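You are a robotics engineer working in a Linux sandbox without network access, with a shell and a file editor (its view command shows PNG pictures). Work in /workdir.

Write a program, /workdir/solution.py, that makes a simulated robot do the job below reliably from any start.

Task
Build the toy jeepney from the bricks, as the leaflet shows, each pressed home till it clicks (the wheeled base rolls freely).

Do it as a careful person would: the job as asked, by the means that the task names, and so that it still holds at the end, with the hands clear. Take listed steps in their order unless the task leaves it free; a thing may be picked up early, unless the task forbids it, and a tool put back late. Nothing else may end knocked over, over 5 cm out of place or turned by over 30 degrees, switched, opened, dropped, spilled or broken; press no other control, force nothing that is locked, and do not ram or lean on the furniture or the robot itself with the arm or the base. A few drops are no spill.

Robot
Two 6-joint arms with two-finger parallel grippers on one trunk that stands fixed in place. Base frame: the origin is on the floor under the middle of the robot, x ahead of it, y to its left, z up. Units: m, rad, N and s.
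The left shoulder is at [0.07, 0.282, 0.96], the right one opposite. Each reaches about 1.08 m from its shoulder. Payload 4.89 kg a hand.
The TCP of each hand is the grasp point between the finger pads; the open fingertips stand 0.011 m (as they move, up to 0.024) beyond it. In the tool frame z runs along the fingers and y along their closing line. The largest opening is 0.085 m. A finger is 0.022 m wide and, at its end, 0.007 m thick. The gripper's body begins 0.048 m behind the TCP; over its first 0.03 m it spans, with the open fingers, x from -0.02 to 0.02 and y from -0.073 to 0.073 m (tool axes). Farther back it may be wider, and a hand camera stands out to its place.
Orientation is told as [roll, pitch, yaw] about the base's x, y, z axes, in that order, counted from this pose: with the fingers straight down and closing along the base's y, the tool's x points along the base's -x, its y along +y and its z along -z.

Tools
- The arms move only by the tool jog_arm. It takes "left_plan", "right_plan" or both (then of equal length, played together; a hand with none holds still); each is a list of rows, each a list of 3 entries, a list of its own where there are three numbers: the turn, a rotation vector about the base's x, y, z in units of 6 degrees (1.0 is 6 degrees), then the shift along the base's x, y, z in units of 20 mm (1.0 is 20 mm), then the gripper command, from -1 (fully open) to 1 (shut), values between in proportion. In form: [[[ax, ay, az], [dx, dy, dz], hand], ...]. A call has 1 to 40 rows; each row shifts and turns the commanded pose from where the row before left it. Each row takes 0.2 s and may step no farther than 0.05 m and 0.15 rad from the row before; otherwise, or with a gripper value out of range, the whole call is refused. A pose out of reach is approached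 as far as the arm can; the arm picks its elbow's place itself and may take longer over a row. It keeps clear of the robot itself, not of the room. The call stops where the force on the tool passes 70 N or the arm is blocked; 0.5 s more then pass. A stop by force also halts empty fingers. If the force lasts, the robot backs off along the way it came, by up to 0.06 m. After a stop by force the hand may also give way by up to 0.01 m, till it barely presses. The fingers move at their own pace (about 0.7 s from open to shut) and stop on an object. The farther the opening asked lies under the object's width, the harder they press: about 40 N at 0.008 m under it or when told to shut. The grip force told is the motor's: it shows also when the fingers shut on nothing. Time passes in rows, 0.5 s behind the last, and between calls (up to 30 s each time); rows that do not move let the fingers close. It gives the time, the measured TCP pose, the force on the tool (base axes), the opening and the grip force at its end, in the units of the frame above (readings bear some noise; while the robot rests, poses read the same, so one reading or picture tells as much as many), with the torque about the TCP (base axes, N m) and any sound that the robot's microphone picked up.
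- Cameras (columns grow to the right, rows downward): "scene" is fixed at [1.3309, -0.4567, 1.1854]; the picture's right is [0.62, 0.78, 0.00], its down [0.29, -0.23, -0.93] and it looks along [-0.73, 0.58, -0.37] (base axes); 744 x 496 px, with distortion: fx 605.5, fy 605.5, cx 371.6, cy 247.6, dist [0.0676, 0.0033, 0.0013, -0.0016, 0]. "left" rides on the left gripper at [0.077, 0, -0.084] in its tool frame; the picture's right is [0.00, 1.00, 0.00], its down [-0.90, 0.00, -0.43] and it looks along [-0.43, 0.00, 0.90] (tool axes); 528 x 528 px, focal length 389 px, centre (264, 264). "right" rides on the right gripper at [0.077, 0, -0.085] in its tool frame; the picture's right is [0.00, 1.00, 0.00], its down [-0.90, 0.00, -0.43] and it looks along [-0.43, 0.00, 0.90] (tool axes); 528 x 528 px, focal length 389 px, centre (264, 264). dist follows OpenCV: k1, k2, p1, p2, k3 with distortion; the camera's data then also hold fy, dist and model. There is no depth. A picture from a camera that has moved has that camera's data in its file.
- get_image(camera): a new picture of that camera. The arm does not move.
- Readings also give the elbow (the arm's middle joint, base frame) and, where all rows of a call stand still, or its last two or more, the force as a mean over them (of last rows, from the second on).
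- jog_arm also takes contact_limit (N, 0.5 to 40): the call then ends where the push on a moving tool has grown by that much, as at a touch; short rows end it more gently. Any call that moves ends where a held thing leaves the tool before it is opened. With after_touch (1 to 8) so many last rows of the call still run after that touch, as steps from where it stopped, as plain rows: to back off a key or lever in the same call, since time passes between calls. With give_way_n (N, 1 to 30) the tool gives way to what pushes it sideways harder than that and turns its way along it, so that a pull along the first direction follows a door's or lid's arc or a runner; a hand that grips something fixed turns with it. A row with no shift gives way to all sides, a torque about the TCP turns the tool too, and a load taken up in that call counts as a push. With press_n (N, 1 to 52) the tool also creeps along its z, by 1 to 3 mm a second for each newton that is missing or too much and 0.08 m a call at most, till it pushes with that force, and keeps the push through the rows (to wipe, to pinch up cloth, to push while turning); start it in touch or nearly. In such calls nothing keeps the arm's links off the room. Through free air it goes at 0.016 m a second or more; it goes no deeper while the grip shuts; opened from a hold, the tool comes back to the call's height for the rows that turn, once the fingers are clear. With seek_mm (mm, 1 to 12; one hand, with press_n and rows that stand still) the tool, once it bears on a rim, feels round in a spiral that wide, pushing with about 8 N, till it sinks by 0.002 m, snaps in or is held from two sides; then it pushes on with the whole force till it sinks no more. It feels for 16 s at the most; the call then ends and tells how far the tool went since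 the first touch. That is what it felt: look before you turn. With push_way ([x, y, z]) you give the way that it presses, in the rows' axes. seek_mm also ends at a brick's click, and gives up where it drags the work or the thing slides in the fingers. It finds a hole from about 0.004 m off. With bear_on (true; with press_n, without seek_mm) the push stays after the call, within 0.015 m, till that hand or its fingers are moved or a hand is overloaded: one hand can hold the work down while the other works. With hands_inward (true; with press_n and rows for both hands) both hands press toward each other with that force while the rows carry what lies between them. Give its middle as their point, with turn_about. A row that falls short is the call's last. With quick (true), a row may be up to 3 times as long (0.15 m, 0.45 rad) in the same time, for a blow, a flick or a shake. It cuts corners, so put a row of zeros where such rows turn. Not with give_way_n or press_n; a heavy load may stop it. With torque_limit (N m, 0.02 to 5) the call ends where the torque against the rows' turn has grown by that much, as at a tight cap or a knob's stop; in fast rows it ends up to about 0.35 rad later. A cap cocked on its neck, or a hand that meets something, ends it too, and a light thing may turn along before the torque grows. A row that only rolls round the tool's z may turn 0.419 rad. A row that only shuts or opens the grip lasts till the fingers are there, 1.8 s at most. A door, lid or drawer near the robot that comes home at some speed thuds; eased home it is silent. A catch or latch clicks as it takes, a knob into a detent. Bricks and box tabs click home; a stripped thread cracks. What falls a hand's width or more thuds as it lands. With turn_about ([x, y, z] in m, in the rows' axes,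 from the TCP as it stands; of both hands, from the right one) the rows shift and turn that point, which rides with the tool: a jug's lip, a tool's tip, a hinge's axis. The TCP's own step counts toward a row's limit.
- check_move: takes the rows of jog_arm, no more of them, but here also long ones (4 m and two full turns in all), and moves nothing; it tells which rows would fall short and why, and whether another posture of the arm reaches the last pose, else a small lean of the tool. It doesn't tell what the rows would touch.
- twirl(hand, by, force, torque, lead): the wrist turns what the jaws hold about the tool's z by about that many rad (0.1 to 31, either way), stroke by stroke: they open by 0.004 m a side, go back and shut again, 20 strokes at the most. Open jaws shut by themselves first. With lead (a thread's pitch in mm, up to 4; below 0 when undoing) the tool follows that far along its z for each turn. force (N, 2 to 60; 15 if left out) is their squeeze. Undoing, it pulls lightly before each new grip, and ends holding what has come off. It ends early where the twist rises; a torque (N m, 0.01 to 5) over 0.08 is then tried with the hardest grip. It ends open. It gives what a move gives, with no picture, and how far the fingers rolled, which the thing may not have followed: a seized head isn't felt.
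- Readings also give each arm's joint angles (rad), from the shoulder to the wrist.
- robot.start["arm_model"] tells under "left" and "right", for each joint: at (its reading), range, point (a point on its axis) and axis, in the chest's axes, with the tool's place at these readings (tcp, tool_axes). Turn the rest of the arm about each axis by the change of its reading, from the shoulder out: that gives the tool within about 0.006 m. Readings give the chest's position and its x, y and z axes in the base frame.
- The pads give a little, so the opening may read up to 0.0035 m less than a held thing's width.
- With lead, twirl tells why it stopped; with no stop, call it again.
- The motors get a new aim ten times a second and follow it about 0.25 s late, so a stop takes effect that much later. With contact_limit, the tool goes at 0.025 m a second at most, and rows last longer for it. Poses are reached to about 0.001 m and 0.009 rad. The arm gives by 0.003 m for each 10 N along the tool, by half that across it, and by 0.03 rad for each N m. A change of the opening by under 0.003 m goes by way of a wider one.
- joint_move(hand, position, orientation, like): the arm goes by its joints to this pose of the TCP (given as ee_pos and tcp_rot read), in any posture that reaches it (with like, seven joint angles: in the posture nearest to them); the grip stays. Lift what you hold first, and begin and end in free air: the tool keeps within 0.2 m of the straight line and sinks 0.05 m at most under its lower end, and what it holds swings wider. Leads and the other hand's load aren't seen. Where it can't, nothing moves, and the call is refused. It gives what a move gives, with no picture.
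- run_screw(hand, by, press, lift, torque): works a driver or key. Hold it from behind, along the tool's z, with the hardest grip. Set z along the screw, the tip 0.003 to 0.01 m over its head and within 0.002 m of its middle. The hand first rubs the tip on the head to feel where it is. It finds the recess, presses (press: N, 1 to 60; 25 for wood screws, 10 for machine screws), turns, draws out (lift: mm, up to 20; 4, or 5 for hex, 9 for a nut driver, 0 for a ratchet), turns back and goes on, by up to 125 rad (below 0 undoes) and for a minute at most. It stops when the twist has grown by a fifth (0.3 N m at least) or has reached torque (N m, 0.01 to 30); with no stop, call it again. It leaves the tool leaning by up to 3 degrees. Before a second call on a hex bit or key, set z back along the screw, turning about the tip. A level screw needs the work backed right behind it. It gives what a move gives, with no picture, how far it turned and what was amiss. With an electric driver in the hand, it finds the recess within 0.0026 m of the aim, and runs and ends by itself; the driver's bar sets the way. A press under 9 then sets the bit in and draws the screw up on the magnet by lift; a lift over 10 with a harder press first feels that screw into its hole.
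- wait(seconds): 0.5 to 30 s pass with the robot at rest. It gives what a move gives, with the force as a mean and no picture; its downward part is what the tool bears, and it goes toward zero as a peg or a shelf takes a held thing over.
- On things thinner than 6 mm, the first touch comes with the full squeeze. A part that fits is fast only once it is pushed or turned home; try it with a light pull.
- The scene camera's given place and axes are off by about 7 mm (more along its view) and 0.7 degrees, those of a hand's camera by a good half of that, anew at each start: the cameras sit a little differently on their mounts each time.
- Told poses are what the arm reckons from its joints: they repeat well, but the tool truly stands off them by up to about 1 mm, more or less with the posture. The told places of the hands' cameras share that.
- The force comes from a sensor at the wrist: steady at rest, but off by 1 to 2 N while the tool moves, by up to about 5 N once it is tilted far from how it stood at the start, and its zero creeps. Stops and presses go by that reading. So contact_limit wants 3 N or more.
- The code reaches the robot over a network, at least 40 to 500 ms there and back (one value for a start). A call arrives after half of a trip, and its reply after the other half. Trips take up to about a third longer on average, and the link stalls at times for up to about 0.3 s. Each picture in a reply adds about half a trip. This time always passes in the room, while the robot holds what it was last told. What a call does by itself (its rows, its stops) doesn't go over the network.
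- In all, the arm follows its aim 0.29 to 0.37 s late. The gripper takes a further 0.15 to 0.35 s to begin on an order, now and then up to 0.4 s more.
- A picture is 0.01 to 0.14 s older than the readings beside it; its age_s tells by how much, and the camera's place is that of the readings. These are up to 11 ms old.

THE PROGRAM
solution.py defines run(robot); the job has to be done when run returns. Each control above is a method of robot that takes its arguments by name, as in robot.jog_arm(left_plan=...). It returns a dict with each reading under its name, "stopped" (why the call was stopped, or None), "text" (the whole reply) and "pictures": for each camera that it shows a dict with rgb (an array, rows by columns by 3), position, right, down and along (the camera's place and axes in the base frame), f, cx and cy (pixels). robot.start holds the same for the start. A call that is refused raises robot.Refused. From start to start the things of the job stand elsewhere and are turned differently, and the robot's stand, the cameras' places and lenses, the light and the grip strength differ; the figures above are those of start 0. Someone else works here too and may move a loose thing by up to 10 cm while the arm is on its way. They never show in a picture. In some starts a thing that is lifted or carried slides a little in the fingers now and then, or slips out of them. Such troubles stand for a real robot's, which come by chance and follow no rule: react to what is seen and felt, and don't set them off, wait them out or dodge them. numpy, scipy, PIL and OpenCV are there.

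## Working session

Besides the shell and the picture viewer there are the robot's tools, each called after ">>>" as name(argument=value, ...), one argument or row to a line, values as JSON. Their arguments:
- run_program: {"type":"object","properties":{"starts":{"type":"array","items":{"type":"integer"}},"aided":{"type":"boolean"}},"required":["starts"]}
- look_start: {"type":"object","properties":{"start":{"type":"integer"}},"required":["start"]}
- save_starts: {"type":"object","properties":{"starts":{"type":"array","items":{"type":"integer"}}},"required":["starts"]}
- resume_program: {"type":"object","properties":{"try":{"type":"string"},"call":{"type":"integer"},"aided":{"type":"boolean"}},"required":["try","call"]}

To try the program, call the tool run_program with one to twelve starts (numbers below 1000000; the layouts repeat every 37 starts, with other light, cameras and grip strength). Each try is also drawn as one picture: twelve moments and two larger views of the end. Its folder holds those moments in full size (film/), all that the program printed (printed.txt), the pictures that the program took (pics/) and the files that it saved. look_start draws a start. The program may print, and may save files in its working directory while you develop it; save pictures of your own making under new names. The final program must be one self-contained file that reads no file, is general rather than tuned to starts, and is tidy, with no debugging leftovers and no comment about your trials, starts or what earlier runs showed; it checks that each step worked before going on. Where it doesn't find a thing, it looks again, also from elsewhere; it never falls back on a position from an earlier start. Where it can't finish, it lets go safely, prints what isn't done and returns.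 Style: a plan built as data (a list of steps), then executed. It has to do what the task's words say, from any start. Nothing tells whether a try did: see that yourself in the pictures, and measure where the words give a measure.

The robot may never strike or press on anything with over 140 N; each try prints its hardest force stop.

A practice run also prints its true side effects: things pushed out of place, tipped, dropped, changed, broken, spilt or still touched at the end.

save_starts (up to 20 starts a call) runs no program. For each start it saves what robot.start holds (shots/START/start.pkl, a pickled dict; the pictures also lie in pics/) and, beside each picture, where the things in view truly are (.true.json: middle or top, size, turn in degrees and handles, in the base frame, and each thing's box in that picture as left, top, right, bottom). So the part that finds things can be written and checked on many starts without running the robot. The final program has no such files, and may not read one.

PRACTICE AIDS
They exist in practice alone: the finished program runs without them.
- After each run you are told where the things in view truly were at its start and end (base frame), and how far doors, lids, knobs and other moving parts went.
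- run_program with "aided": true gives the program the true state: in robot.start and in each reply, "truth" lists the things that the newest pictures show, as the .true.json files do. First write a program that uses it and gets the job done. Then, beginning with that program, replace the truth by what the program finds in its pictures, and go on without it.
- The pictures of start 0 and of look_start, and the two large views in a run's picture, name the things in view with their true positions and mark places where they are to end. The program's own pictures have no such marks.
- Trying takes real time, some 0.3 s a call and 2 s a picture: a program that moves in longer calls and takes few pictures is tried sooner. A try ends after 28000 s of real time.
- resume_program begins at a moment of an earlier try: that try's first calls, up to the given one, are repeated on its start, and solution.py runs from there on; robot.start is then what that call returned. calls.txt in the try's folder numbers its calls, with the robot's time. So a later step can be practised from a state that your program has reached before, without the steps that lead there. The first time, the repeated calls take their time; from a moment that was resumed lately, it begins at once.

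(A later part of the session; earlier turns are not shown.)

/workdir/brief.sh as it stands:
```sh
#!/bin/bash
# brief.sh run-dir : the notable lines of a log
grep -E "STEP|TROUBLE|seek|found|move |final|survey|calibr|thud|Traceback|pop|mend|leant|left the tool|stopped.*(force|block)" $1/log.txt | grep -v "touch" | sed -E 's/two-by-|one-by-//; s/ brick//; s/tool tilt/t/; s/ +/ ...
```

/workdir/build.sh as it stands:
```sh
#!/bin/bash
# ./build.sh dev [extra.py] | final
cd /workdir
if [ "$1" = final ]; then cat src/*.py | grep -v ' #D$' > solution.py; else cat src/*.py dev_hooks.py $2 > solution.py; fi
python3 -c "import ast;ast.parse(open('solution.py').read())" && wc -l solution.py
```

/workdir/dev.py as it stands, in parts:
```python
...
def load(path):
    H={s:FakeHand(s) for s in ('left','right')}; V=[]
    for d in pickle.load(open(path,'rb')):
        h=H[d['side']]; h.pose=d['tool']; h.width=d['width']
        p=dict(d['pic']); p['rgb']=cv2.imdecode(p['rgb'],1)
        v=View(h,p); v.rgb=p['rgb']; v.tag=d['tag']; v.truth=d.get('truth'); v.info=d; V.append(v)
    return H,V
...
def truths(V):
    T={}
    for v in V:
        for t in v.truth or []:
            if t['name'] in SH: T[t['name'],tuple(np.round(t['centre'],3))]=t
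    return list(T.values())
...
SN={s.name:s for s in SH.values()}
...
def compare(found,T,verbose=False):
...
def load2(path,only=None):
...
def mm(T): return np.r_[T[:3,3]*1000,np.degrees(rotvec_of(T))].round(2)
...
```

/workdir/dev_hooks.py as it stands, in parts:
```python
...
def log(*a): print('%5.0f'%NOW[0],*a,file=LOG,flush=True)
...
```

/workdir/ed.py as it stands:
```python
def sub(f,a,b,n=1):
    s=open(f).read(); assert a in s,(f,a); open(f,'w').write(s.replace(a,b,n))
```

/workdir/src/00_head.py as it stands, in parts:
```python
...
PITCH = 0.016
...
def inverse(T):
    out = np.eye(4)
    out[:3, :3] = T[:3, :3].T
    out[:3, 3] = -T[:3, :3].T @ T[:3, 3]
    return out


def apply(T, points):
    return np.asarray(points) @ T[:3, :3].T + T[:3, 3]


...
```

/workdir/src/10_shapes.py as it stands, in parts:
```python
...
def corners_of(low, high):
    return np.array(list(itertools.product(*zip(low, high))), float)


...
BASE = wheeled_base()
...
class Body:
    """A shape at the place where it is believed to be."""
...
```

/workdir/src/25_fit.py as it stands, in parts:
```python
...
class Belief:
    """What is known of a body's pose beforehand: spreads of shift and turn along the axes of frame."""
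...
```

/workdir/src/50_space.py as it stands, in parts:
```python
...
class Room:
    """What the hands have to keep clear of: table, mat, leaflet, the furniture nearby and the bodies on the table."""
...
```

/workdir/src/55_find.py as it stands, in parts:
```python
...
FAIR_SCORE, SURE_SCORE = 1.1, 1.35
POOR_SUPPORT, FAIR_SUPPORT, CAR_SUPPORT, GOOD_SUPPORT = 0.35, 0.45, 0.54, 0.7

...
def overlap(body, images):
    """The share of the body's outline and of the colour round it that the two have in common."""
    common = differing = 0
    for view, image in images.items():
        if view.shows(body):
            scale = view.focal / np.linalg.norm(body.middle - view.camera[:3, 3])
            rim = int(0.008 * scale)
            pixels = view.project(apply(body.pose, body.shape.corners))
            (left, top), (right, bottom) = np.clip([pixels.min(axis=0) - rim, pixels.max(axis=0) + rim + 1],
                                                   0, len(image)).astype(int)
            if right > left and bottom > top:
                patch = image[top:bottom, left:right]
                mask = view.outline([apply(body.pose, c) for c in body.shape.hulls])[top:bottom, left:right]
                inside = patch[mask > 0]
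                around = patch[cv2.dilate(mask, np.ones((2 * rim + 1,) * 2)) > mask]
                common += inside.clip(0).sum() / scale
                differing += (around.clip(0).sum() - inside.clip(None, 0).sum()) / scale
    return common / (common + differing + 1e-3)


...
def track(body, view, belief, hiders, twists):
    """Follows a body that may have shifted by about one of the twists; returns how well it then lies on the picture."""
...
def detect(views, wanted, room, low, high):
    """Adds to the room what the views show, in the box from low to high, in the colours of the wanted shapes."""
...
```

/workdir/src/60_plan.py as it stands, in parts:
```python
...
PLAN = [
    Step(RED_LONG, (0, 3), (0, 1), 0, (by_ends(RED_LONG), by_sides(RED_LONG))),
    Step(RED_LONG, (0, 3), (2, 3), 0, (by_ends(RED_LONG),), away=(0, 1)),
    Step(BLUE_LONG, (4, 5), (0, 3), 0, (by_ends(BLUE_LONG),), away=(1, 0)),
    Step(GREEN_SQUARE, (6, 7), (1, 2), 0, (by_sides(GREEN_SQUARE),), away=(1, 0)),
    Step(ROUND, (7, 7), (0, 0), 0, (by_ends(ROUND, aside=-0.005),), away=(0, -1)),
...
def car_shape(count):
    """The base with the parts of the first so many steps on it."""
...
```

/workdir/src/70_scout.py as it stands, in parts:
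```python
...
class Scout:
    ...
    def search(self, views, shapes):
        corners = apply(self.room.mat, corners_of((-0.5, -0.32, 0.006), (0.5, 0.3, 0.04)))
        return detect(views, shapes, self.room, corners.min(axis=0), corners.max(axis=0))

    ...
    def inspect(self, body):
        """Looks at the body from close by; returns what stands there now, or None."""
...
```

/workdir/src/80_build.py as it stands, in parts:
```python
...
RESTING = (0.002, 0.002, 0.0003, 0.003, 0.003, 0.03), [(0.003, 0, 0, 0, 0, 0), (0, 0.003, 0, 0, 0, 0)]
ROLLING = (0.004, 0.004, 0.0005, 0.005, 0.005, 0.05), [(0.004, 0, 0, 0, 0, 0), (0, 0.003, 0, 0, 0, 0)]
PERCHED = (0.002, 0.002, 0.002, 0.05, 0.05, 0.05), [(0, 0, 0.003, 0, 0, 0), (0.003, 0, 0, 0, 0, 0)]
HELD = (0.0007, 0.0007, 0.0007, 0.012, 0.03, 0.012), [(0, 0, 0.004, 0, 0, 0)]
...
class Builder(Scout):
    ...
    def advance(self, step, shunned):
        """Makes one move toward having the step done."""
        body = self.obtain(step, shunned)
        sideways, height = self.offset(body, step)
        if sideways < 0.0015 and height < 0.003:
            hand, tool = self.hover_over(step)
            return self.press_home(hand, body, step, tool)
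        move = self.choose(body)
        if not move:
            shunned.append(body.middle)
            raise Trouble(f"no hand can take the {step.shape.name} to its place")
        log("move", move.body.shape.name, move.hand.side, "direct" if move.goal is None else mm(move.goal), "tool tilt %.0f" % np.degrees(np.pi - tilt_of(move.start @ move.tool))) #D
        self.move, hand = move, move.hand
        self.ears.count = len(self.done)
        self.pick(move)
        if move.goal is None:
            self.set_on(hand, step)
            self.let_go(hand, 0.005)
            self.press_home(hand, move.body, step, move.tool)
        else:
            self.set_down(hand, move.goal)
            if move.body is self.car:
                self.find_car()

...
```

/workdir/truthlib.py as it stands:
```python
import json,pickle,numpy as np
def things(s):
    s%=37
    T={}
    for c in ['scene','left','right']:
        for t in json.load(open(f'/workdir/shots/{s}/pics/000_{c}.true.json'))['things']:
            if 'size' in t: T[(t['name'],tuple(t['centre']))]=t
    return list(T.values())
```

View /tmp/z.png

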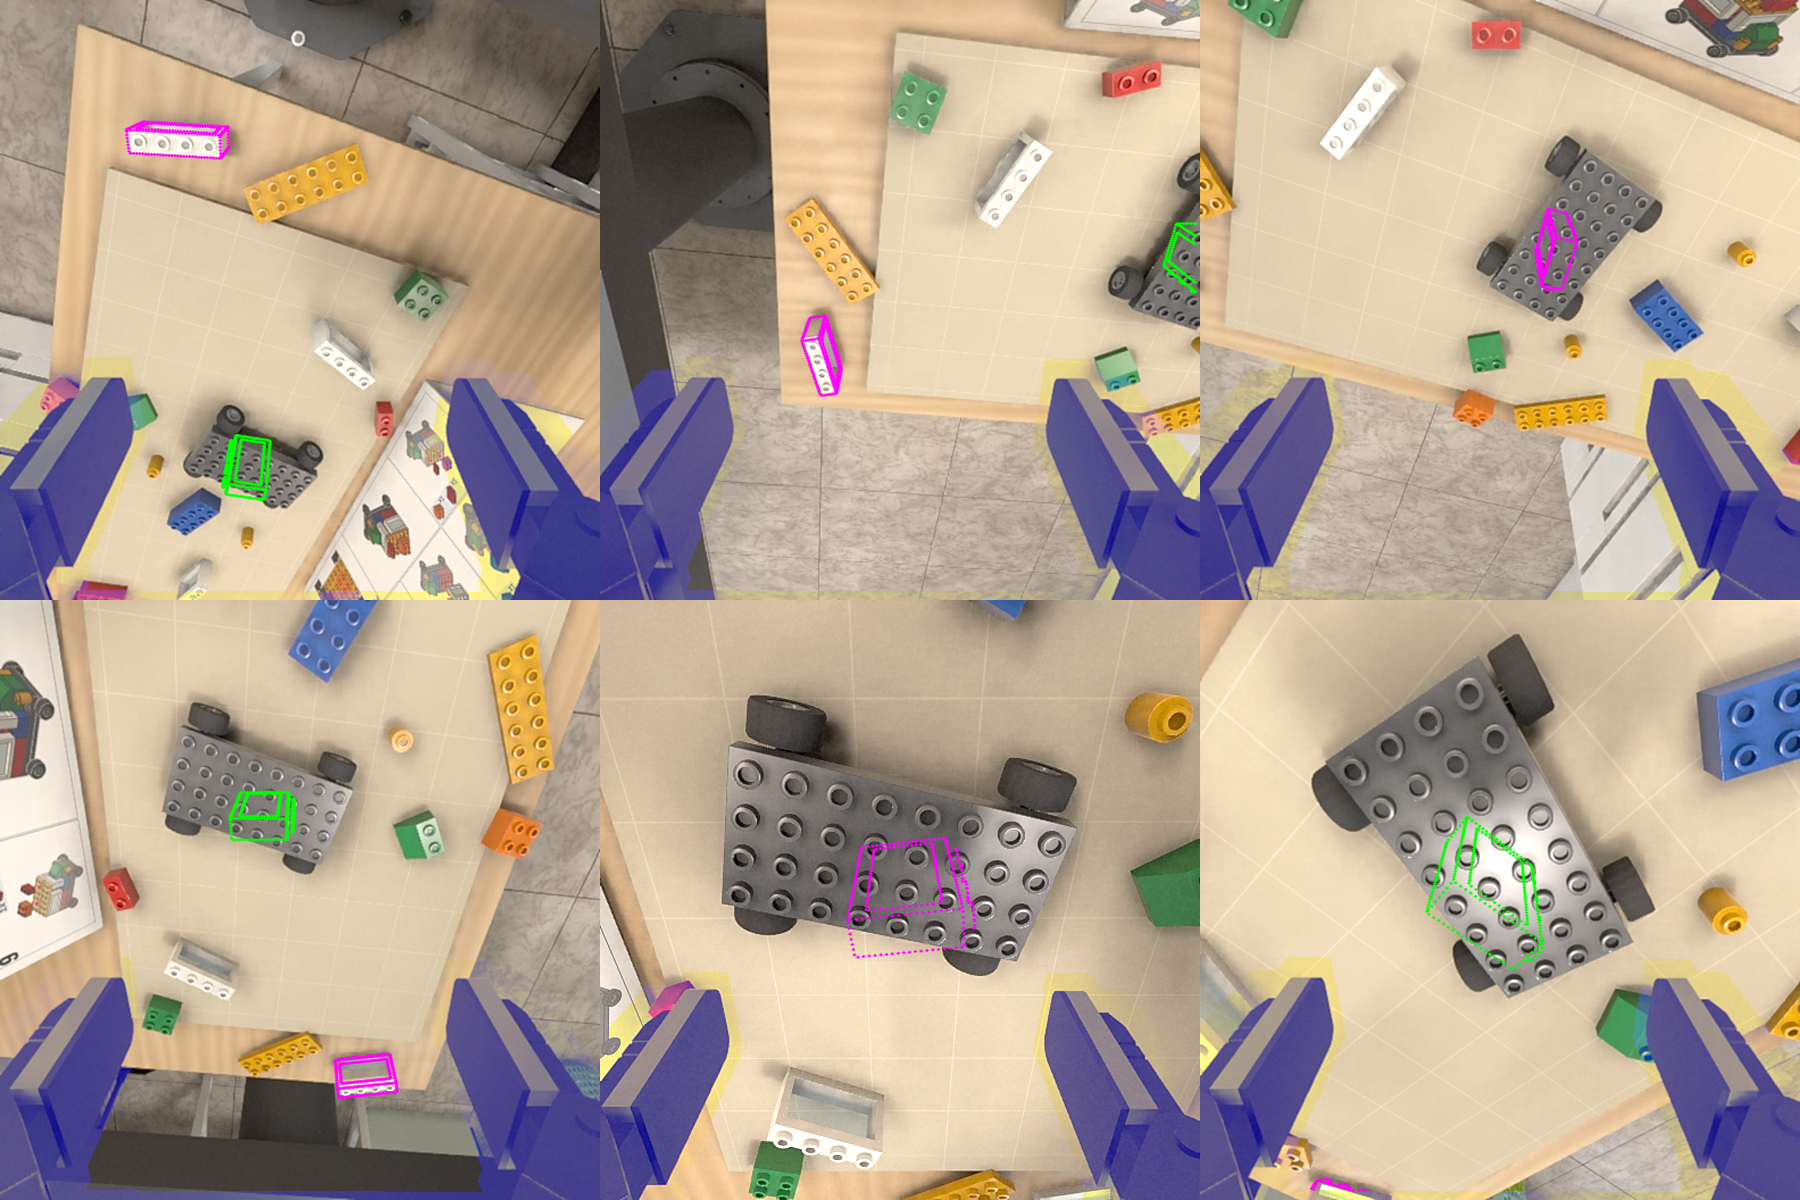

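```bash
cd /workdir && grep -B14 -A8 "TROUBLE the car" runs/025_start1/log.txt | cut -c1-170; echo; grep -B8 -A14 "TROUBLE the fingers did not" runs/025_start9/log.txt | cut -c1-170; echo; grep -B8 -A14 "TROUBLE the fingers did not" runs/025_start13/log.txt | cut -c1-170; grep -B6 -A8 "seek orange" runs/025_start13/log.txt | cut -c1-170
```

```text
 1030   eased [ 0.4  2.1 22.6] 12
 1033    track 137 jeepney 0.67 [ 1.9 -0.5 -0.  -0.   0.  -0.2] err [0.1 0.5 0.1] tilt 0
 1033    track 137 plate 0.71 [-0.1 -0.2  0.1  0.4  0.1  0.2] 
 1033   offset [-0.1 -0.2  0.1  0.4  0.1  0.2] side 0.4 high 0.1
 1033 STEP 12 orange two-by-two brick
 1053 inspect 139 orange two-by-two brick [1.78, 1.78] err [-0.3 -0.5 -0.3] tilt 0
 1053   offset [-248.1 -153.2 -105.3   -0.    -0.1   70.1] side 254.4 high -105.3
 1053 move orange two-by-two brick left direct tool tilt 0
 1062    track 140 brick 0.66 [-0.3  0.4  0.   0.  -0.  -0. ] err [-0.4  0.  -0.3] tilt 0
 1066   down [0.1 0.2 0.2 0.3 0.1 0.1]
 1069   width 31.6 of 31.5 39.9
 1071    track 141 brick 0.73 [ 0.3 -0.1 -0.   0.1  0.3 -0. ] 
 1076    track 142 brick 0.64 [-0.2 -0.   0.1  0.  -0.   0.1] err [-0.2  0.4  0.5] tilt 0
 1076    track 142 jeepney 0.54 [-0.1  0.1  0.   0.  -0.   0.1] err [-0.   0.7  0.1] tilt 0
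 1076 TROUBLE the car is no longer where it was
 1089    track 143 brick 0.71 [ 0.2  0.1 -0.1  0.1  0.1 -0. ] 
 1094     > stopped in row 13 (left hand): touch w 31.6
 1094   set down [-0.2  0.5 -0.2  0.2  0.1  0.1]
 1108 inspect 145 jeepney [1.64, 1.64] err [ 0.4  0.7 -0.1] tilt 0
 1132 inspect 147 orange two-by-two brick [1.75, 1.75] err [-0.1  0.1 -0.3] tilt 0
 1132   offset [-248.5 -152.2 -105.1    0.1    0.   -20.1] side 254.9 high -105.1
 1132 move orange two-by-two brick left direct tool tilt 0
 1144    track 148 brick 0.70 [-0.2  0.2 -0.   0.  -0.  -0. ] err [-0.3  0.4 -0.3] tilt 0

  990 inspect 163 yellow two-by-six plate [1.22, 1.77] err [ 0.2 -0.1  1.4] tilt 7
  990   offset [-192.6 -180.7  -92.3   -2.    -6.1   49.5] side 222.5 high -92.3
  990 move yellow two-by-six plate left direct tool tilt 6
  999    track 164 plate 0.77 [-1.5  0.1 -0.2 -0.   0.   0.1] 
 1010   lined up [0.55, -0.1, 0.0] tol 0.50
 1014     > stopped in row 14 (left hand): touch w 30.8
 1014   down [ 0.5 -0.7  2.3  0.   0.4  0.1]
 1015   width 30.0 of 25.2 21.2
 1015 TROUBLE the fingers did not close on the yellow two-by-six plate
 1025 inspect 166 jeepney [1.69, 1.69] err [ 0.3 -1.2  0.1] tilt 0
 1046 inspect 168 yellow two-by-six plate [1.76, 1.76] err [ 0.4 -0.3  1.2] tilt 7
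 1046   offset [-193.1 -180.6  -91.8   -2.5   -6.1   50.3] side 223.0 high -91.8
 1046 move yellow two-by-six plate left direct tool tilt 7
 1054    track 169 plate 0.80 [-1.4  0.1 -0.2 -0.   0.   0.1] 
 1061   lined up [0.23, 0.24, -0.0] tol 0.35
 1064     > stopped in row 12 (left hand): touch w 29.6
 1064   down [ 0.6 -0.1  0.8 -0.   0.   0.1]
 1066   width 25.3 of 25.2 24.4
 1067    track 170 plate 0.81 [ 0.1 -0.1 -0.5 -0.1 -0.   0. ] 
 1072    track 171 plate 0.79 [ 0.1 -0.  -0.1 -0.1 -0.   0. ] 
 1072    track 171 jeepney 0.72 [-0.2  0.2  0.2  0.2 -0.  -0. ] 
 1072   offset [ 0.3  3.  25.  -0.2 -0.3  0. ] side 3.1 high 25.0
 1076    track 172 plate 0.79 [ 0.  -0.  -0.  -0.1  0.  -0. ] 

  876 inspect 140 yellow two-by-six plate [1.71, 1.71] err [0.9 0.1 0.6] tilt 17
  876   offset [134.3 212.7 -90.8 -16.4   4.1  -1.9] side 215.4 high -90.8
  876 move yellow two-by-six plate left direct tool tilt 17
  881    track 141 plate 0.77 [-0.2 -0.   0.1  0.  -0.   0. ] 
  891   lined up [0.39, 0.31, 0.0] tol 0.50
  895     > stopped in row 14 (left hand): touch w 28.8
  895   down [-0.1 -0.9  0.8 -0.2  0.3  0. ]
  897   width 28.8 of 25.2 24.8
  897 TROUBLE the fingers did not close on the yellow two-by-six plate
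  908 inspect 143 jeepney [1.68, 1.68] err [0.9 0.3 0.1] tilt 0
  926 inspect 145 yellow two-by-six plate [1.7, 1.7] err [ 1.2 -0.   1. ] tilt 17
  926   offset [135.  213.1 -90.6 -16.4   3.9  -2. ] side 215.9 high -90.6
  926 move yellow two-by-six plate left direct tool tilt 17
  928    track 146 plate 0.77 [-0.   0.1 -0.1  0.  -0.1 -0. ] 
  937   lined up [-0.39, -0.07, 0.0] tol 0.43
  940     > stopped in row 12 (left hand): touch w 29.5
  940   down [-0.8  0.1  1.  -0.1 -0.   0.2]
  942   width 25.1 of 25.2 26.2
  944    track 147 plate 0.73 [ 0.3  0.1 -0.2  0.2 -0.2  0.1] 
  948    track 148 plate 0.79 [-0.   0.  -0.1  0.   0.  -0. ] 
  948    track 148 jeepney 0.76 [ 0.1  0.1  0.5  0.  -0.   0.1] 
  948   offset [-0.1  3.  25.9  0.   0.2 -0.1] side 3.1 high 25.9
  951    track 149 plate 0.81 [ 0. -0.  0. -0. -0. -0.] 
  982   eased [-0.1 -1.7 24.1] 12
  986    track 153 jeepney 0.80 [-1.  -0.1 -0.   0.1 -0.  -0. ] 
  986    track 153 plate 0.84 [ 0.1  0.  -0.2  0.2  0.  -0.1] 
  986   offset [ 0.1  0.  -0.2  0.2  0.  -0.1] side 0.1 high -0.2
  986 STEP 12 orange two-by-two brick
  994 inspect 155 orange two-by-two brick [0.05, 0.05] err [ 90.6 -16.6  -0.5] tilt 0
  994 seek orange two-by-two brick [0.7 0.  0.7]
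 1007   found [('orange two-by-two brick', 1.72, 'err [ 1.5  0.9 -0.5] tilt 0')]
 1014 inspect 160 orange two-by-two brick [1.64, 1.64] err [ 1.3  0.8 -0.5] tilt 0
 1014   offset [ 92.3 139.7 -96.4   0.   -0.  -86. ] side 140.8 high -96.4
 1014 move orange two-by-two brick left direct tool tilt 0
 1018    track 161 brick 0.78 [ 0.   0.1  0.1 -0.   0.  -0. ] 
 1022   down [-0.   0.3 -0.3 -0.4  0.1  0. ]
 1024   width 31.6 of 31.5 26.5
 1026    track 162 brick 0.77 [-0.1  0.1  0.2  0.2  0.2  0.1] 
```

```bash
cd /workdir && cat > t42.py <<'E'
import re,glob,numpy as np,collections
rows=[]
for f in sorted(glob.glob('runs/0[12]*/log.txt')):
    if f[5:8]<'016': continue
    S=[]
    for l in open(f):
        m=re.search(r'track (\d+) (jeepney|base) ([\d.]+) \[(.*?)\]( err \[(.*?)\])?',l)
        if m:
            s=float(m[3]); e=np.array(m[6].split(),float) if m[6] else np.zeros(3); S.append(s)
            if s<0.58 or np.linalg.norm(e)>2.5: rows.append((f[5:-8],m[1],s,m[4],e))
    if S: print(f,len(S),np.percentile(S,[0,10,50]).round(2))
for r in rows: print(*r)
E
python3 t42.py | cut -c1-150 | tail -90
```

```text
runs/017_start0/log.txt 96 [0.29 0.68 0.75]
runs/017_start11/log.txt 57 [0.41 0.71 0.79]
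runs/017_start19/log.txt 166 [0.44 0.66 0.71]
runs/017_start5/log.txt 90 [0.25 0.68 0.8 ]
runs/017_start6/log.txt 85 [0.67 0.7  0.75]
runs/019_start0/log.txt 34 [0.7  0.71 0.75]
runs/019_start19/log.txt 51 [0.62 0.65 0.69]
runs/021_start19/log.txt 11 [0.56 0.56 0.63]
runs/022_start0/log.txt 68 [0.54 0.66 0.72]
runs/022_start17/log.txt 69 [0.72 0.76 0.78]
runs/022_start22/log.txt 66 [0.65 0.67 0.72]
runs/022_start27/log.txt 60 [0.76 0.77 0.8 ]
runs/022_start28/log.txt 64 [0.71 0.75 0.79]
runs/022_start34/log.txt 70 [0.65 0.67 0.7 ]
runs/023_start0/log.txt 3 [0.59 0.59 0.59]
runs/024_start0/log.txt 7 [0.55 0.56 0.57]
runs/025_start1/log.txt 64 [0.54 0.63 0.69]
runs/025_start12/log.txt 66 [0.65 0.69 0.75]
runs/025_start13/log.txt 68 [0.73 0.74 0.78]
runs/025_start14/log.txt 82 [0.7  0.72 0.76]
runs/025_start3/log.txt 4 [0.84 0.84 0.85]
runs/025_start9/log.txt 68 [0.71 0.73 0.77]
017_start0 163 0.29 -0.  -2.1  0.   0.1  0.1 -0.3 [ -0.5   1.8 -33.5]
017_start11 116 0.46  0.5 -0.2  0.1 -0.  -0.1 -0.2 [16.3  0.5 -0. ]
017_start11 126 0.41 -4.2 -0.9  0.1 -0.   0.   1.3 [32.1  2.   0.1]
017_start19 125 0.44 -0.1  0.7 -0.  -0.  -0.1  0.8 [ 0.1 -0.1 -2. ]
017_start19 144 0.47 -0.5  1.   0.3 -0.1 -0.1  1.2 [-0.3  0.1 -1.7]
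017_start19 146 0.45 -0.2  0.7  0.  -0.  -0.1  1.  [-0.   0.3 -1.8]
017_start5 184 0.25  0.1  0.4  0.1  0.  -0.  -0.5 [ -1.7  -1.1 -37.6]
021_start19 5 0.56  0.2 -0.1 -0.3  0.1  0.1  0.1 [ 1.2 -0.6  0.5]
021_start19 6 0.56  0.   0.1 -0.2  0.1  0.   0.  [1.3 0.1 0.3]
022_start0 136 0.56  0.   0.1  0.   0.2 -0.1  0.1 [ 0.5  0.2 -0.4]
022_start0 137 0.54  0.1  0.1  0.   0.1 -0.1  0.  [0.4 0.1 0.2]
024_start0 0 0.56  0.6  0.1 -0.4  0.  -0.2  0.2 [ 0.5 -0.5  0.2]
024_start0 17 0.55 -0.1 -0.3  0.  -0.2  0.  -0.1 [0.2 0.2 0. ]
024_start0 18 0.56 -0.1 -0.3  0.1 -0.1  0.  -0.  [0.3 0.  0.1]
024_start0 19 0.57  0.3 -0.1  0.1 -0.1 -0.1  0.1 [0.4 0.2 0.2]
025_start1 142 0.54 -0.1  0.1  0.   0.  -0.   0.1 [-0.   0.7  0.1]
025_start1 150 0.54 -0.4 -0.2 -0.   0.1  0.1 -0.1 [ 0.   0.4 -0.1]
025_start1 151 0.57  0.1  0.2  0.1  0.  -0.   0.  [0.1 0.6 0. ]
```

```bash
cd /workdir && python3 - <<'E'
from ed import sub
sub('src/80_build.py','''[(0.004, 0, 0, 0, 0, 0), (0, 0.003, 0, 0, 0, 0)]
PERCHED''','''[(0.004, 0, 0, 0, 0, 0), (0, 0.003, 0, 0, 0, 0), (PITCH, 0, 0, 0, 0, 0)])
PERCHED''')
sub('src/80_build.py','''ROLLING = (0.004, 0.004, 0.0005, 0.005, 0.005, 0.05), ''','''ROLLING = ((0.004, 0.004, 0.0005, 0.005, 0.005, 0.05),
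           ''')
sub('src/55_find.py','0.35, 0.45, 0.54, 0.7','0.35, 0.45, 0.49, 0.7')
sub('src/55_find.py','''                differing += (around.clip(0).sum() - inside.clip(None, 0).sum()) / scale
''','''                differing += (around.clip(0).sum() - inside.clip(None, 0).sum() + 0.08 * np.sum(inside == 0)) / scale
''')
E
cat > t43.py <<'E'
from dev import *
for run,n in [('017_start11',116),('017_start11',126),('017_start19',125),('017_start19',144),('021_start19',5),('022_start0',137),('024_start0',17),('025_start1',142),('025_start1',150)]:
    H,V=load2('runs/'+run,only=[n]); v=V[n]; d=v.info
    B=[Body(SN[nm] or car_shape(d['done']),p) if nm!='wheeled base' else Body(BASE,p) for nm,p in d['bodies']]
    car=[b for b in B if b.shape.name in('jeepney','wheeled base')][0]
    if d['held']: B.append(Body(SN[d['held']] or car.shape,v.tool@d['hold']))
    p0=car.pose; t=time.time(); s=track(car,v,Belief(p0,ROLLING[0],p0),B,ROLLING[1])
    print(run,n,round(s,2),mm(inverse(p0)@car.pose),round(time.time()-t,1))
E
python3 t43.py
cat > t44.py <<'E'
from dev import *
for run in sys.argv[1:]:
    D=pickle.load(open(run+'/data.pkl','rb')); N=[i for i,d in enumerate(D) if not d['bodies']][:12]; del D
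    H,V=load2(run,only=N); V=[V[n] for n in N]; R=pickle.load(open(run+'/room.pkl','rb'))
    room=Room(R['mat'],R['leaflet']); room.bodies=[Body(BASE,p,2) for n,p,s in R['bodies'] if n=='wheeled base']
    c=apply(room.mat, corners_of((-0.5, -0.32, 0.006), (0.5, 0.3, 0.04)))
    F=detect(V,[s.shape for s in PLAN],room,c.min(0),c.max(0))
    print(run,len(F),'min %.2f'%min(b.score for b in F),'before',len(R['bodies'])-1,'%.2f'%min(s for n,p,s in R['bodies']),flush=True); compare(room.bodies,truths(V[:1]+V[1:]))
E
(python3 t44.py runs/025_start{3,1,9,12,13,14} > /tmp/a.txt 2>&1 & python3 t44.py runs/022_start* > /tmp/b.txt 2>&1; wait); cat /tmp/a.txt /tmp/b.txt | cut -c1-170
```

```text
017_start11 116 0.76 [-15.43  -0.28   0.21  -0.07  -0.07  -0.18] 3.0
017_start11 126 0.4 [-4.1  -1.07  0.19 -0.08  0.06  1.24] 3.2
017_start19 125 0.46 [-0.11  0.7  -0.01 -0.03 -0.09  0.87] 2.3
017_start19 144 0.48 [-0.41  0.91  0.34 -0.03 -0.11  1.17] 2.1
runs/025_start3 14 min 1.15 before 15 1.14
    BAD white window frame [0.312, -0.057, 0.741] e [-0.7 -0.2 -0.2] dyaw 0.8 tilt 180/0 score 1.15
runs/025_start1 14 min 1.35 before 14 1.13
runs/025_start9 14 min 1.29 before 14 1.32
    BAD red two-by-four brick [0.856, -0.054, 0.741] e [ 1.3 -1.8 -0.3] dyaw 0.5 tilt 0/0 score 1.74
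    BAD red two-by-four brick [0.908, 0.174, 0.741] e [ 0.9 -1.8 -0.2] dyaw 0.5 tilt 0/0 score 1.76
    BAD blue two-by-four brick [0.785, 0.223, 0.741] e [ 1.  -1.9 -0.8] dyaw 0.5 tilt 0/0 score 1.76
    BAD yellow round brick [0.981, -0.01, 0.741] e [ 1.3 -2.  -0.4] dyaw 0.0 tilt 0/0 score 1.62
    BAD white window frame [0.777, 0.082, 0.75] e [ 1.1 -2.   0.4] dyaw 0.2 tilt 0/0 score 1.57
    BAD white window frame [0.364, 0.239, 0.741] e [ 1.3 -1.5  0.6] dyaw 0.1 tilt 0/0 score 1.63
    BAD white window frame [0.724, 0.03, 0.75] e [ 0.9 -2.1  0.4] dyaw 0.0 tilt 0/0 score 1.57
    BAD yellow two-by-six plate [0.375, -0.016, 0.731] e [7.2 4.6 0.8] dyaw 0.3 tilt 8/7 score 1.29
    BAD yellow two-by-six plate [0.661, -0.056, 0.734] e [ 0.9 -1.8  0.7] dyaw 0.3 tilt 0/0 score 1.74
    BAD orange two-by-two brick [0.398, 0.083, 0.739] e [ 1.2 -1.4 -0.7] dyaw 3.4 tilt 22/22 score 1.64
    BAD red one-by-two brick [0.452, 0.228, 0.741] e [ 1.  -2.  -0.6] dyaw -0.3 tilt 0/0 score 1.59
runs/025_start12 14 min 1.46 before 14 1.25
runs/025_start13 14 min 1.42 before 14 1.43
runs/025_start14 14 min 1.44 before 14 1.44
runs/022_start0 14 min 1.43 before 14 1.35
    BAD white window frame [0.397, 0.0, 0.75] e [ 0.2 -0.2 -4.2] dyaw 0.1 tilt 179/0 score 1.43
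runs/022_start17 14 min 1.52 before 14 1.47
runs/022_start22 14 min 1.30 before 14 1.20
    BAD yellow two-by-six plate [0.365, 0.16, 0.734] e [ 7.1  5.4 -0.1] dyaw 0.2 tilt 2/0 score 1.30
runs/022_start27 14 min 1.42 before 14 1.34
    BAD white window frame [0.533, 0.296, 0.732] e [ 1.3 -4.6 -0.4] dyaw -0.4 tilt 78/104 score 1.60
runs/022_start28 14 min 1.56 before 14 1.47
runs/022_start34 14 min 1.41 before 14 1.32Traceback (most recent call last):
  File "/workdir/t43.py", line 5, in <module>
    car=[b for b in B if b.shape.name in('jeepney','wheeled base')][0]
        ~~~~~~~~~~~~~~~~~~~~~~~~~~~~~~~~~~~~~~~~~~~~~~~~~~~~~~~~~~~^^^
IndexError: list index out of range
```

```bash
cd /workdir && sed -i "s/('017_start11',116),('017_start11',126),('017_start19',125),('017_start19',144),('021_start19',5),//" t43.py && python3 t43.py; python3 - <<'E'
from ed import sub
sub('src/80_build.py','''            shunned.append(body.middle)
            raise''','''            # What seems to be in the way may have been moved, or misjudged from afar.
            for other in [other for other in self.room.bodies if other not in (body, self.car)]:
                if min(np.linalg.norm(other.middle - near.middle) for near in (body, self.car)) < 0.12:
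                    self.inspect(other)
            shunned.append(body.middle)
            raise''')
E
./build.sh dev && python3 -c "import solution"
```

```text
2136 solution.py
Traceback (most recent call last):
  File "/workdir/t43.py", line 5, in <module>
    car=[b for b in B if b.shape.name in('jeepney','wheeled base')][0]
        ~~~~~~~~~~~~~~~~~~~~~~~~~~~~~~~~~~~~~~~~~~~~~~~~~~~~~~~~~~~^^^
IndexError: list index out of range
```

>>> run_program(
  starts=[3,16,18,24,26,29],
  aided=true,
)

```text
start 3: the program ran to its end; ended at 1023 s after 530 calls; force stops 0; side effects: none; picture: runs/026_start3/film.png
truly, at the start (base frame, m): dark grey wheeled base middle [0.618, 0.085, 0.747], turned -103.0 degrees; red two-by-four brick middle [1.038, -0.071, 0.732], turned -12.0 degrees; red two-by-four brick middle [0.967, -0.039, 0.741], turned 95.0 degrees; blue two-by-four brick middle [0.736, 0.044, 0.741], turned 154.0 degrees; green two-by-two brick middle [0.374, 0.168, 0.741], turned 75.0 degrees; yellow round brick middle [0.764, 0.119, 0.741], turned 89.0 degrees; yellow round brick middle [0.67, -0.015, 0.741], turned 26.0 degrees; green two-by-two sloped brick middle [0.596, -0.048, 0.741], turned 121.0 degrees; white one-by-four window frame middle [0.876, 0.075, 0.75], turned -18.0 degrees; white one-by-four window frame middle [0.312, -0.057, 0.741], turned -75.0 degrees; white one-by-four window frame middle [0.448, 0.124, 0.75], turned 65.0 degrees; yellow two-by-six building plate middle [0.317, 0.041, 0.73], turned 129.0 degrees; yellow two-by-six building plate middle [0.696, -0.101, 0.734], turned 29.0 degrees; orange two-by-two brick middle [0.607, -0.124, 0.737], turned -12.0 degrees; red one-by-two brick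 middle [0.519, 0.198, 0.741], turned 20.0 degrees; toy wheel middle [0.59, 0.142, 0.743], turned to 0.0 degrees (shut 0.0, open 360.0)
truly, at the end (base frame, m): dark grey wheeled base middle [0.62, 0.087, 0.747], turned -103.0 degrees; red two-by-four brick middle [0.597, 0.06, 0.773], turned -103.0 degrees; red two-by-four brick middle [0.628, 0.053, 0.773], turned 77.0 degrees; blue two-by-four brick middle [0.624, 0.103, 0.773], turned -13.0 degrees; yellow round brick middle [0.61, 0.148, 0.773], turned 40.0 degrees; green two-by-two sloped brick middle [0.631, 0.134, 0.792], turned 77.0 degrees; white one-by-four window frame middle [0.589, 0.062, 0.802], turned -103.0 degrees; white one-by-four window frame middle [0.626, 0.111, 0.802], turned -13.0 degrees; white one-by-four window frame middle [0.636, 0.051, 0.801], turned 77.0 degrees; yellow two-by-six building plate middle [0.601, 0.076, 0.824], turned 77.0 degrees; yellow two-by-six building plate middle [0.632, 0.068, 0.824], turned 77.0 degrees; orange two-by-two brick middle [0.613, 0.056, 0.837], turned -103.0 degrees; red one-by-two brick middle [0.626, 0.111, 0.837], turned -13.0 degrees; jeepney leaflet middle [0.675, 0.327, 0.853], turned 2.0 degrees
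truly, parts that move: toy wheel turns from 0 (shut) to 360 (open) degrees: 0 at the start, -27.5 to 0 on the way, -12.4 at the end
The jeepney is built.
done 14 cpu 121

start 16: the program ran to its end; ended at 2990 s after 1423 calls; force stops 0; side effects: jeepney on the floor; picture: runs/026_start16/film.png
truly, at the start (base frame, m): dark grey wheeled base middle [0.688, 0.178, 0.747], turned 13.0 degrees; red two-by-four brick middle [0.877, -0.016, 0.741], turned 143.0 degrees; red two-by-four brick middle [0.813, 0.193, 0.741], turned 156.0 degrees; blue two-by-four brick middle [0.997, 0.069, 0.741], turned 160.0 degrees; green two-by-two brick middle [0.43, -0.006, 0.741], turned 17.0 degrees; yellow round brick middle [0.741, 0.079, 0.741], turned 112.0 degrees; yellow round brick middle [0.897, 0.16, 0.741], turned -148.0 degrees; green two-by-two sloped brick middle [0.509, 0.057, 0.741], turned -62.0 degrees; white one-by-four window frame middle [0.767, -0.06, 0.75], turned 37.0 degrees; white one-by-four window frame middle [0.417, -0.051, 0.75], turned 178.0 degrees; white one-by-four window frame middle [0.549, 0.183, 0.75], turned 91.0 degrees; yellow two-by-six building plate middle [0.447, 0.226, 0.734], turned 67.0 degrees; yellow two-by-six building plate middle [0.368, 0.104, 0.725], turned 108.0 degrees; orange two-by-two brick middle [0.625, 0.019, 0.741], turned -12.0 degrees; red one-by-two brick middle [0.636, 0.082, 0.741], turned -46.0 degrees; jeepney leaflet middle [0.735, 0.399, 0.853], turned 0.0 degrees
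truly, at the end (base frame, m): dark grey wheeled base middle [0.705, 0.182, 0.747], turned 13.0 degrees; red two-by-four brick middle [0.67, 0.19, 0.773], turned 13.0 degrees; red two-by-four brick middle [0.677, 0.159, 0.773], turned 13.0 degrees; blue two-by-four brick middle [0.72, 0.185, 0.773], turned 103.0 degrees; green two-by-two brick middle [0.752, 0.192, 0.773], turned -77.0 degrees; yellow round brick middle [0.765, 0.171, 0.773], turned -128.0 degrees; yellow round brick middle [0.754, 0.218, 0.773], turned 136.0 degrees; green two-by-two sloped brick middle [0.751, 0.192, 0.792], turned 13.0 degrees; white one-by-four window frame middle [0.842, 0.061, 0.008], turned -1.0 degrees; white one-by-four window frame middle [0.668, 0.198, 0.801], turned -167.0 degrees; white one-by-four window frame middle [0.679, 0.151, 0.802], turned 13.0 degrees; yellow two-by-six building plate middle [0.447, 0.226, 0.734], turned 67.0 degrees; yellow two-by-six building plate middle [0.368, 0.104, 0.725], turned 108.0 degrees; orange two-by-two brick middle [0.625, 0.019, 0.741], turned -12.0 degrees; red one-by-two brick middle [0.636, 0.082, 0.741], turned -46.0 degrees
truly, parts that move: toy wheel turns from 0 (shut) to 360 (open) degrees: -0 at the start, -0 to 65.5 on the way, 64.5 at the end; white chest third drawer slides from 0 (shut) to 300 (open) mm: 0 at the start, 0 to 0 on the way, 0 at the end; white chest top drawer slides from 0 (shut) to 300 (open) mm: 0 at the start, 0 to 0 on the way, 0 at the end
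Stopped: the white window frame is nowhere to be seen. Not done: white window frame, yellow two-by-six plate, yellow two-by-six plate, orange two-by-two brick, red one-by-two brick
done 9 cpu 672

start 18: the program ran to its end; ended at 1235 s after 586 calls; force stops 0; side effects: none; picture: runs/026_start18/film.png
truly, at the start (base frame, m): dark grey wheeled base middle [0.712, -0.017, 0.747], turned 59.0 degrees; red two-by-four brick middle [0.649, 0.22, 0.741], turned -29.0 degrees; red two-by-four brick middle [0.918, 0.166, 0.741], turned 75.0 degrees; blue two-by-four brick middle [0.764, 0.122, 0.741], turned 174.0 degrees; green two-by-two brick middle [0.615, 0.14, 0.741], turned 169.0 degrees; yellow round brick middle [0.823, -0.022, 0.741], turned -177.0 degrees; yellow round brick middle [0.928, 0.074, 0.741], turned 165.0 degrees; green two-by-two sloped brick middle [0.532, 0.228, 0.741], turned 99.0 degrees; white one-by-four window frame middle [0.998, 0.034, 0.75], turned 89.0 degrees; white one-by-four window frame middle [0.475, 0.072, 0.75], turned -76.0 degrees; white one-by-four window frame middle [0.423, -0.057, 0.75], turned -47.0 degrees; yellow two-by-six building plate middle [0.44, 0.221, 0.734], turned -75.0 degrees; yellow two-by-six building plate middle [0.364, 0.124, 0.725], turned -75.0 degrees; orange two-by-two brick middle [0.568, 0.001, 0.741], turned -89.0 degrees; red one-by-two brick middle [0.576, 0.076, 0.741], turned -73.0 degrees; jeepney leaflet middle [0.709, 0.373, 0.853], turned 1.0 degrees
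truly, at the end (base frame, m): dark grey wheeled base middle [0.72, 0.026, 0.747], turned 14.0 degrees; red two-by-four brick middle [0.693, 0.003, 0.773], turned 14.0 degrees; red two-by-four brick middle [0.685, 0.034, 0.773], turned 14.0 degrees; blue two-by-four brick middle [0.736, 0.03, 0.773], turned 104.0 degrees; green two-by-two brick middle [0.767, 0.038, 0.773], turned 14.0 degrees; yellow round brick middle [0.78, 0.017, 0.773], turned -100.0 degrees; yellow round brick middle [0.769, 0.063, 0.773], turned 99.0 degrees; green two-by-two sloped brick middle [0.767, 0.038, 0.792], turned 14.0 degrees; white one-by-four window frame middle [0.743, 0.032, 0.802], turned 104.0 degrees; white one-by-four window frame middle [0.695, -0.004, 0.802], turned 14.0 degrees; white one-by-four window frame middle [0.683, 0.042, 0.801], turned -166.0 degrees; yellow two-by-six building plate middle [0.708, 0.007, 0.824], turned -166.0 degrees; yellow two-by-six building plate middle [0.701, 0.038, 0.824], turned -166.0 degrees; orange two-by-two brick middle [0.689, 0.019, 0.837], turned -76.0 degrees; red one-by-two brick middle [0.743, 0.032, 0.837], turned -76.0 degrees
truly, parts that move: toy wheel turns from 0 (shut) to 360 (open) degrees: -0 at the start, -0 to 107.2 on the way, 107.2 at the end; toy wheel turns from 0 (shut) to 360 (open) degrees: 0 at the start, 0 to 0 on the way, 0 at the end; toy wheel turns from 0 (shut) to 360 (open) degrees: -0 at the start, -0 to -0 on the way, -0 at the end; toy wheel turns from 0 (shut) to 360 (open) degrees: -0 at the start, -1.6 to -0 on the way, -1.6 at the end; toy wheel turns from 0 (shut) to 360 (open) degrees: 0 at the start, 0 to 0 on the way, 0 at the end; toy wheel turns from 0 (shut) to 360 (open) degrees: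 0 at the start, 0 to 0 on the way, 0 at the end; toy wheel turns from 0 (shut) to 360 (open) degrees: -3 at the start, -3 to -3 on the way, -3 at the end; toy wheel turns from 0 (shut) to 360 (open) degrees: -0 at the start, -0 to -0 on the way, -0 at the end
The jeepney is built.
done 14 cpu 254

start 24: the program ran to its end; ended at 1346 s after 522 calls; force stops 0; side effects: none; picture: runs/026_start24/film.png
truly, at the start (base frame, m): dark grey wheeled base middle [0.708, 0.118, 0.747], turned 135.0 degrees; red two-by-four brick middle [0.839, -0.361, 0.737], turned -34.0 degrees; red two-by-four brick middle [0.899, -0.286, 0.738], turned -16.0 degrees; blue two-by-four brick middle [0.725, -0.219, 0.741], turned 57.0 degrees; green two-by-two brick middle [0.588, 0.175, 0.741], turned -101.0 degrees; yellow round brick middle [0.778, -0.143, 0.741], turned -50.0 degrees; yellow round brick middle [0.888, -0.06, 0.741], turned 160.0 degrees; green two-by-two sloped brick middle [0.402, 0.139, 0.737], turned 87.0 degrees; white one-by-four window frame middle [0.707, -0.122, 0.75], turned 92.0 degrees; white one-by-four window frame middle [0.81, 0.073, 0.75], turned -95.0 degrees; white one-by-four window frame middle [0.634, 0.034, 0.75], turned -111.0 degrees; yellow two-by-six building plate middle [0.747, -0.048, 0.734], turned 131.0 degrees; yellow two-by-six building plate middle [0.574, 0.106, 0.734], turned -43.0 degrees; orange two-by-two brick middle [0.793, -0.024, 0.741], turned -54.0 degrees; red one-by-two brick middle [0.531, 0.306, 0.732], turned 92.0 degrees; toy wheel middle [0.645, 0.124, 0.743], turned to 0.0 degrees (shut 0.0, open 360.0)
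truly, at the end (base frame, m): dark grey wheeled base middle [0.719, 0.109, 0.747], turned 135.0 degrees; red two-by-four brick middle [0.73, 0.075, 0.773], turned -46.0 degrees; red two-by-four brick middle [0.753, 0.098, 0.773], turned -45.0 degrees; blue two-by-four brick middle [0.708, 0.121, 0.773], turned 45.0 degrees; green two-by-two brick middle [0.686, 0.144, 0.773], turned -136.0 degrees; yellow round brick middle [0.663, 0.133, 0.773], turned -24.0 degrees; yellow round brick middle [0.697, 0.166, 0.773], turned -59.0 degrees; green two-by-two sloped brick middle [0.686, 0.144, 0.792], turned 135.0 degrees; white one-by-four window frame middle [0.703, 0.126, 0.801], turned -136.0 degrees; white one-by-four window frame middle [0.759, 0.103, 0.801], turned 135.0 degrees; white one-by-four window frame middle [0.725, 0.07, 0.802], turned -46.0 degrees; yellow two-by-six building plate middle [0.742, 0.109, 0.824], turned 135.0 degrees; yellow two-by-six building plate middle [0.719, 0.087, 0.824], turned -46.0 degrees; orange two-by-two brick middle [0.742, 0.087, 0.837], turned -45.0 degrees; red one-by-two brick middle [0.703, 0.127, 0.837], turned 44.0 degrees
truly, parts that move: toy wheel turns from 0 (shut) to 360 (open) degrees: 0 at the start, -60.5 to 3.3 on the way, -60.5 at the end
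The jeepney is built.
done 14 cpu 403

start 26: the program ran to its end; ended at 1273 s after 644 calls; force stops 0; side effects: none; picture: runs/026_start26/film.png
truly, at the start (base frame, m): dark grey wheeled base middle [0.567, 0.134, 0.747], turned 180.0 degrees; red two-by-four brick middle [0.882, -0.013, 0.741], turned -36.0 degrees; red two-by-four brick middle [0.717, -0.102, 0.741], turned -22.0 degrees; blue two-by-four brick middle [0.95, -0.093, 0.741], turned 84.0 degrees; green two-by-two brick middle [0.463, -0.027, 0.741], turned 18.0 degrees; yellow round brick middle [0.837, 0.099, 0.741], turned 141.0 degrees; yellow round brick middle [0.623, -0.132, 0.732], turned 134.0 degrees; green two-by-two sloped brick middle [0.466, 0.141, 0.741], turned 34.0 degrees; white one-by-four window frame middle [0.907, 0.076, 0.75], turned 16.0 degrees; white one-by-four window frame middle [0.397, 0.052, 0.75], turned -60.0 degrees; white one-by-four window frame middle [0.61, -0.011, 0.75], turned -92.0 degrees; yellow two-by-six building plate middle [0.371, 0.176, 0.734], turned 155.0 degrees; yellow two-by-six building plate middle [0.714, 0.128, 0.734], turned 123.0 degrees; orange two-by-two brick middle [0.523, 0.016, 0.741], turned 139.0 degrees; red one-by-two brick middle [0.403, -0.084, 0.741], turned -168.0 degrees; jeepney leaflet middle [0.668, 0.334, 0.853], turned 1.0 degrees
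truly, at the end (base frame, m): dark grey wheeled base middle [0.593, 0.132, 0.747], turned 179.0 degrees; red two-by-four brick middle [0.561, 0.149, 0.773], turned 179.0 degrees; red two-by-four brick middle [0.561, 0.117, 0.773], turned -1.0 degrees; blue two-by-four brick middle [0.609, 0.132, 0.773], turned -91.0 degrees; green two-by-two brick middle [0.641, 0.132, 0.773], turned 179.0 degrees; yellow round brick middle [0.649, 0.108, 0.773], turned -111.0 degrees; yellow round brick middle [0.649, 0.156, 0.773], turned 124.0 degrees; green two-by-two sloped brick middle [0.641, 0.132, 0.792], turned -1.0 degrees; white one-by-four window frame middle [0.617, 0.132, 0.802], turned 89.0 degrees; white one-by-four window frame middle [0.561, 0.157, 0.802], turned 179.0 degrees; white one-by-four window frame middle [0.561, 0.109, 0.801], turned 179.0 degrees; yellow two-by-six building plate middle [0.577, 0.149, 0.824], turned 179.0 degrees; yellow two-by-six building plate middle [0.577, 0.117, 0.824], turned 179.0 degrees; orange two-by-two brick middle [0.561, 0.133, 0.837], turned 179.0 degrees; red one-by-two brick middle [0.617, 0.132, 0.837], turned -90.0 degrees; jeepney leaflet middle [0.668, 0.334, 0.853], turned 1.0 degrees
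truly, parts that move: toy wheel turns from 0 (shut) to 360 (open) degrees: 0 at the start, -98.8 to 0.8 on the way, -96.1 at the end
The jeepney is built.
done 14 cpu 184

start 29: the program ran to its end; ended at 1190 s after 563 calls; force stops 0; side effects: none; picture: runs/026_start29/film.png
truly, at the start (base frame, m): dark grey wheeled base middle [0.567, 0.134, 0.747], turned 180.0 degrees; red two-by-four brick middle [0.835, 0.095, 0.741], turned -170.0 degrees; red two-by-four brick middle [0.919, 0.043, 0.741], turned 180.0 degrees; blue two-by-four brick middle [0.958, -0.091, 0.741], turned -137.0 degrees; green two-by-two brick middle [0.322, 0.041, 0.732], turned -41.0 degrees; yellow round brick middle [0.786, -0.129, 0.732], turned -91.0 degrees; yellow round brick middle [0.776, -0.077, 0.741], turned 37.0 degrees; green two-by-two sloped brick middle [0.651, -0.016, 0.741], turned 167.0 degrees; white one-by-four window frame middle [0.709, 0.045, 0.75], turned 152.0 degrees; white one-by-four window frame middle [0.705, 0.134, 0.75], turned -106.0 degrees; white one-by-four window frame middle [0.298, 0.131, 0.741], turned -157.0 degrees; yellow two-by-six building plate middle [0.597, -0.061, 0.734], turned -93.0 degrees; yellow two-by-six building plate middle [0.456, -0.018, 0.734], turned -66.0 degrees; orange two-by-two brick middle [0.316, -0.095, 0.732], turned -173.0 degrees; red one-by-two brick middle [0.461, 0.193, 0.741], turned -30.0 degrees; jeepney leaflet middle [0.665, 0.32, 0.853], turned 0.0 degrees
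truly, at the end (base frame, m): dark grey wheeled base middle [0.591, 0.134, 0.747], turned -180.0 degrees; red two-by-four brick middle [0.559, 0.118, 0.773], turned -180.0 degrees; red two-by-four brick middle [0.559, 0.15, 0.773], turned -180.0 degrees; blue two-by-four brick middle [0.607, 0.134, 0.773], turned -90.0 degrees; green two-by-two brick middle [0.639, 0.134, 0.773], turned 90.0 degrees; yellow round brick middle [0.647, 0.158, 0.773], turned 99.0 degrees; yellow round brick middle [0.647, 0.11, 0.773], turned 145.0 degrees; green two-by-two sloped brick middle [0.639, 0.134, 0.792], turned 0.0 degrees; white one-by-four window frame middle [0.559, 0.158, 0.802], turned 0.0 degrees; white one-by-four window frame middle [0.559, 0.11, 0.802], turned -180.0 degrees; white one-by-four window frame middle [0.615, 0.134, 0.801], turned 90.0 degrees; yellow two-by-six building plate middle [0.575, 0.15, 0.824], turned 0.0 degrees; yellow two-by-six building plate middle [0.575, 0.118, 0.824], turned 0.0 degrees; orange two-by-two brick middle [0.559, 0.134, 0.837], turned -90.0 degrees; red one-by-two brick middle [0.615, 0.134, 0.837], turned -90.0 degrees; jeepney leaflet middle [0.665, 0.32, 0.853], turned 0.0 degrees
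truly, parts that move: toy wheel turns from 0 (shut) to 360 (open) degrees: 0 at the start, -127.9 to 1.5 on the way, -127.8 at the end
The jeepney is built.
done 14 cpu 186
```

```bash
cd /workdir; for s in 3 18 24 26 29; do echo "== $s clicks $(grep -c click runs/026_start$s/log.txt)"; ./brief.sh runs/026_start$s 110 | grep -E "TROUBLE|pop|mend|leant|final|thud|seek|block|force"; done; echo; ./brief.sh runs/026_start16 130 | head -50
```

```text
== 3 clicks 14
     1014 final [0.64, 0.67, 0.78, 0.67, 0.69, 0.68, 0.74, 0.73, 0.7, 0.85, 0.75, 0.77, 0.77, 0.7, 0.79]
== 18 clicks 14
     1222 final [0.62, 0.8, 0.76, 0.7, 0.53, 0.76, 0.77, 0.72, 0.84, 0.79, 0.77, 0.78, 0.76, 0.73, 0.81]
== 24 clicks 14
     1335 final [0.53, 0.64, 0.55, 0.59, 0.59, 0.63, 0.64, 0.67, 0.63, 0.63, 0.68, 0.67, 0.63, 0.59, 0.68]
== 26 clicks 14
     926 > heard: thud | stopped in row 24 (right hand): the held thing left the tool; the commanded pose is now t
     926 TROUBLE the yellow six plate slipped
     942 seek yellow six plate [0.5 0.2 0.9]
     1262 final [0.69, 0.83, 0.76, 0.75, 0.62, 0.81, 0.79, 0.75, 0.84, 0.77, 0.82, 0.82, 0.83, 0.76, 0.81]
== 29 clicks 14
     1178 final [0.62, 0.74, 0.79, 0.73, 0.53, 0.77, 0.72, 0.72, 0.82, 0.78, 0.8, 0.76, 0.78, 0.7, 0.79]


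     98 calibrated [0.8, 0.75, 0.8, 0.8, 0.83, 0.82, 0.75, 0.83]
     98 survey 14 bodies; min score 1.11 [array([-0.8, -2.4, -7.2, -0. , 0.3, -0.2]), array([ 1.1, 2. , -4.6, -0. , 0.1, 0.3])]
98 S0: [l]
     145 > heard: thud w 63.7
183 S1: [r]
252 S2:
     265 move blue four left [ 818.2 97.4 729. 0. -0. -177.3] t 32 [l]
341 S3: [l]
396 S4: [l]
439 S5: [l]
477 S6: [l]
516 S7: [l]
557 S8:
     569 seek white window frame [ 1.1 -0.2 0.7]
     578 found []
     586 found []
     617 found []
     691 found [('white window frame', 1.66, 'err [0.2 0.1 0.5] tilt 0')] [l]
763 S9:
     763 seek white window frame None
     788 found []
     861 found []
     861 TROUBLE the white window frame is nowhere to be seen
     888 seek white window frame None
     921 found []
     995 found []
     995 TROUBLE the white window frame is nowhere to be seen
     1025 seek white window frame None
     1058 found [('white window frame', 1.11, 'err [ 420.7 -370.7 -60.5] tilt 0')]
     1149 found []
     1149 TROUBLE the white window frame is nowhere to be seen
     1178 seek white window frame None
     1211 found []
     1285 found []
     1285 TROUBLE the white window frame is nowhere to be seen
     1311 seek white window frame None
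     1346 found []
     1426 found []
     1426 TROUBLE the white window frame is nowhere to be seen
     1454 seek white window frame None
     1486 found [('white window frame', 1.14, 'err [ 419.8 -370.5 -60.5] tilt 0')]
     1577 found []
     1577 TROUBLE the white window frame is nowhere to be seen
     1605 seek white window frame None
     1638 found []
     1717 found []
     1717 TROUBLE the white window frame is nowhere to be seen
     1747 seek white window frame None
     1780 found []
```

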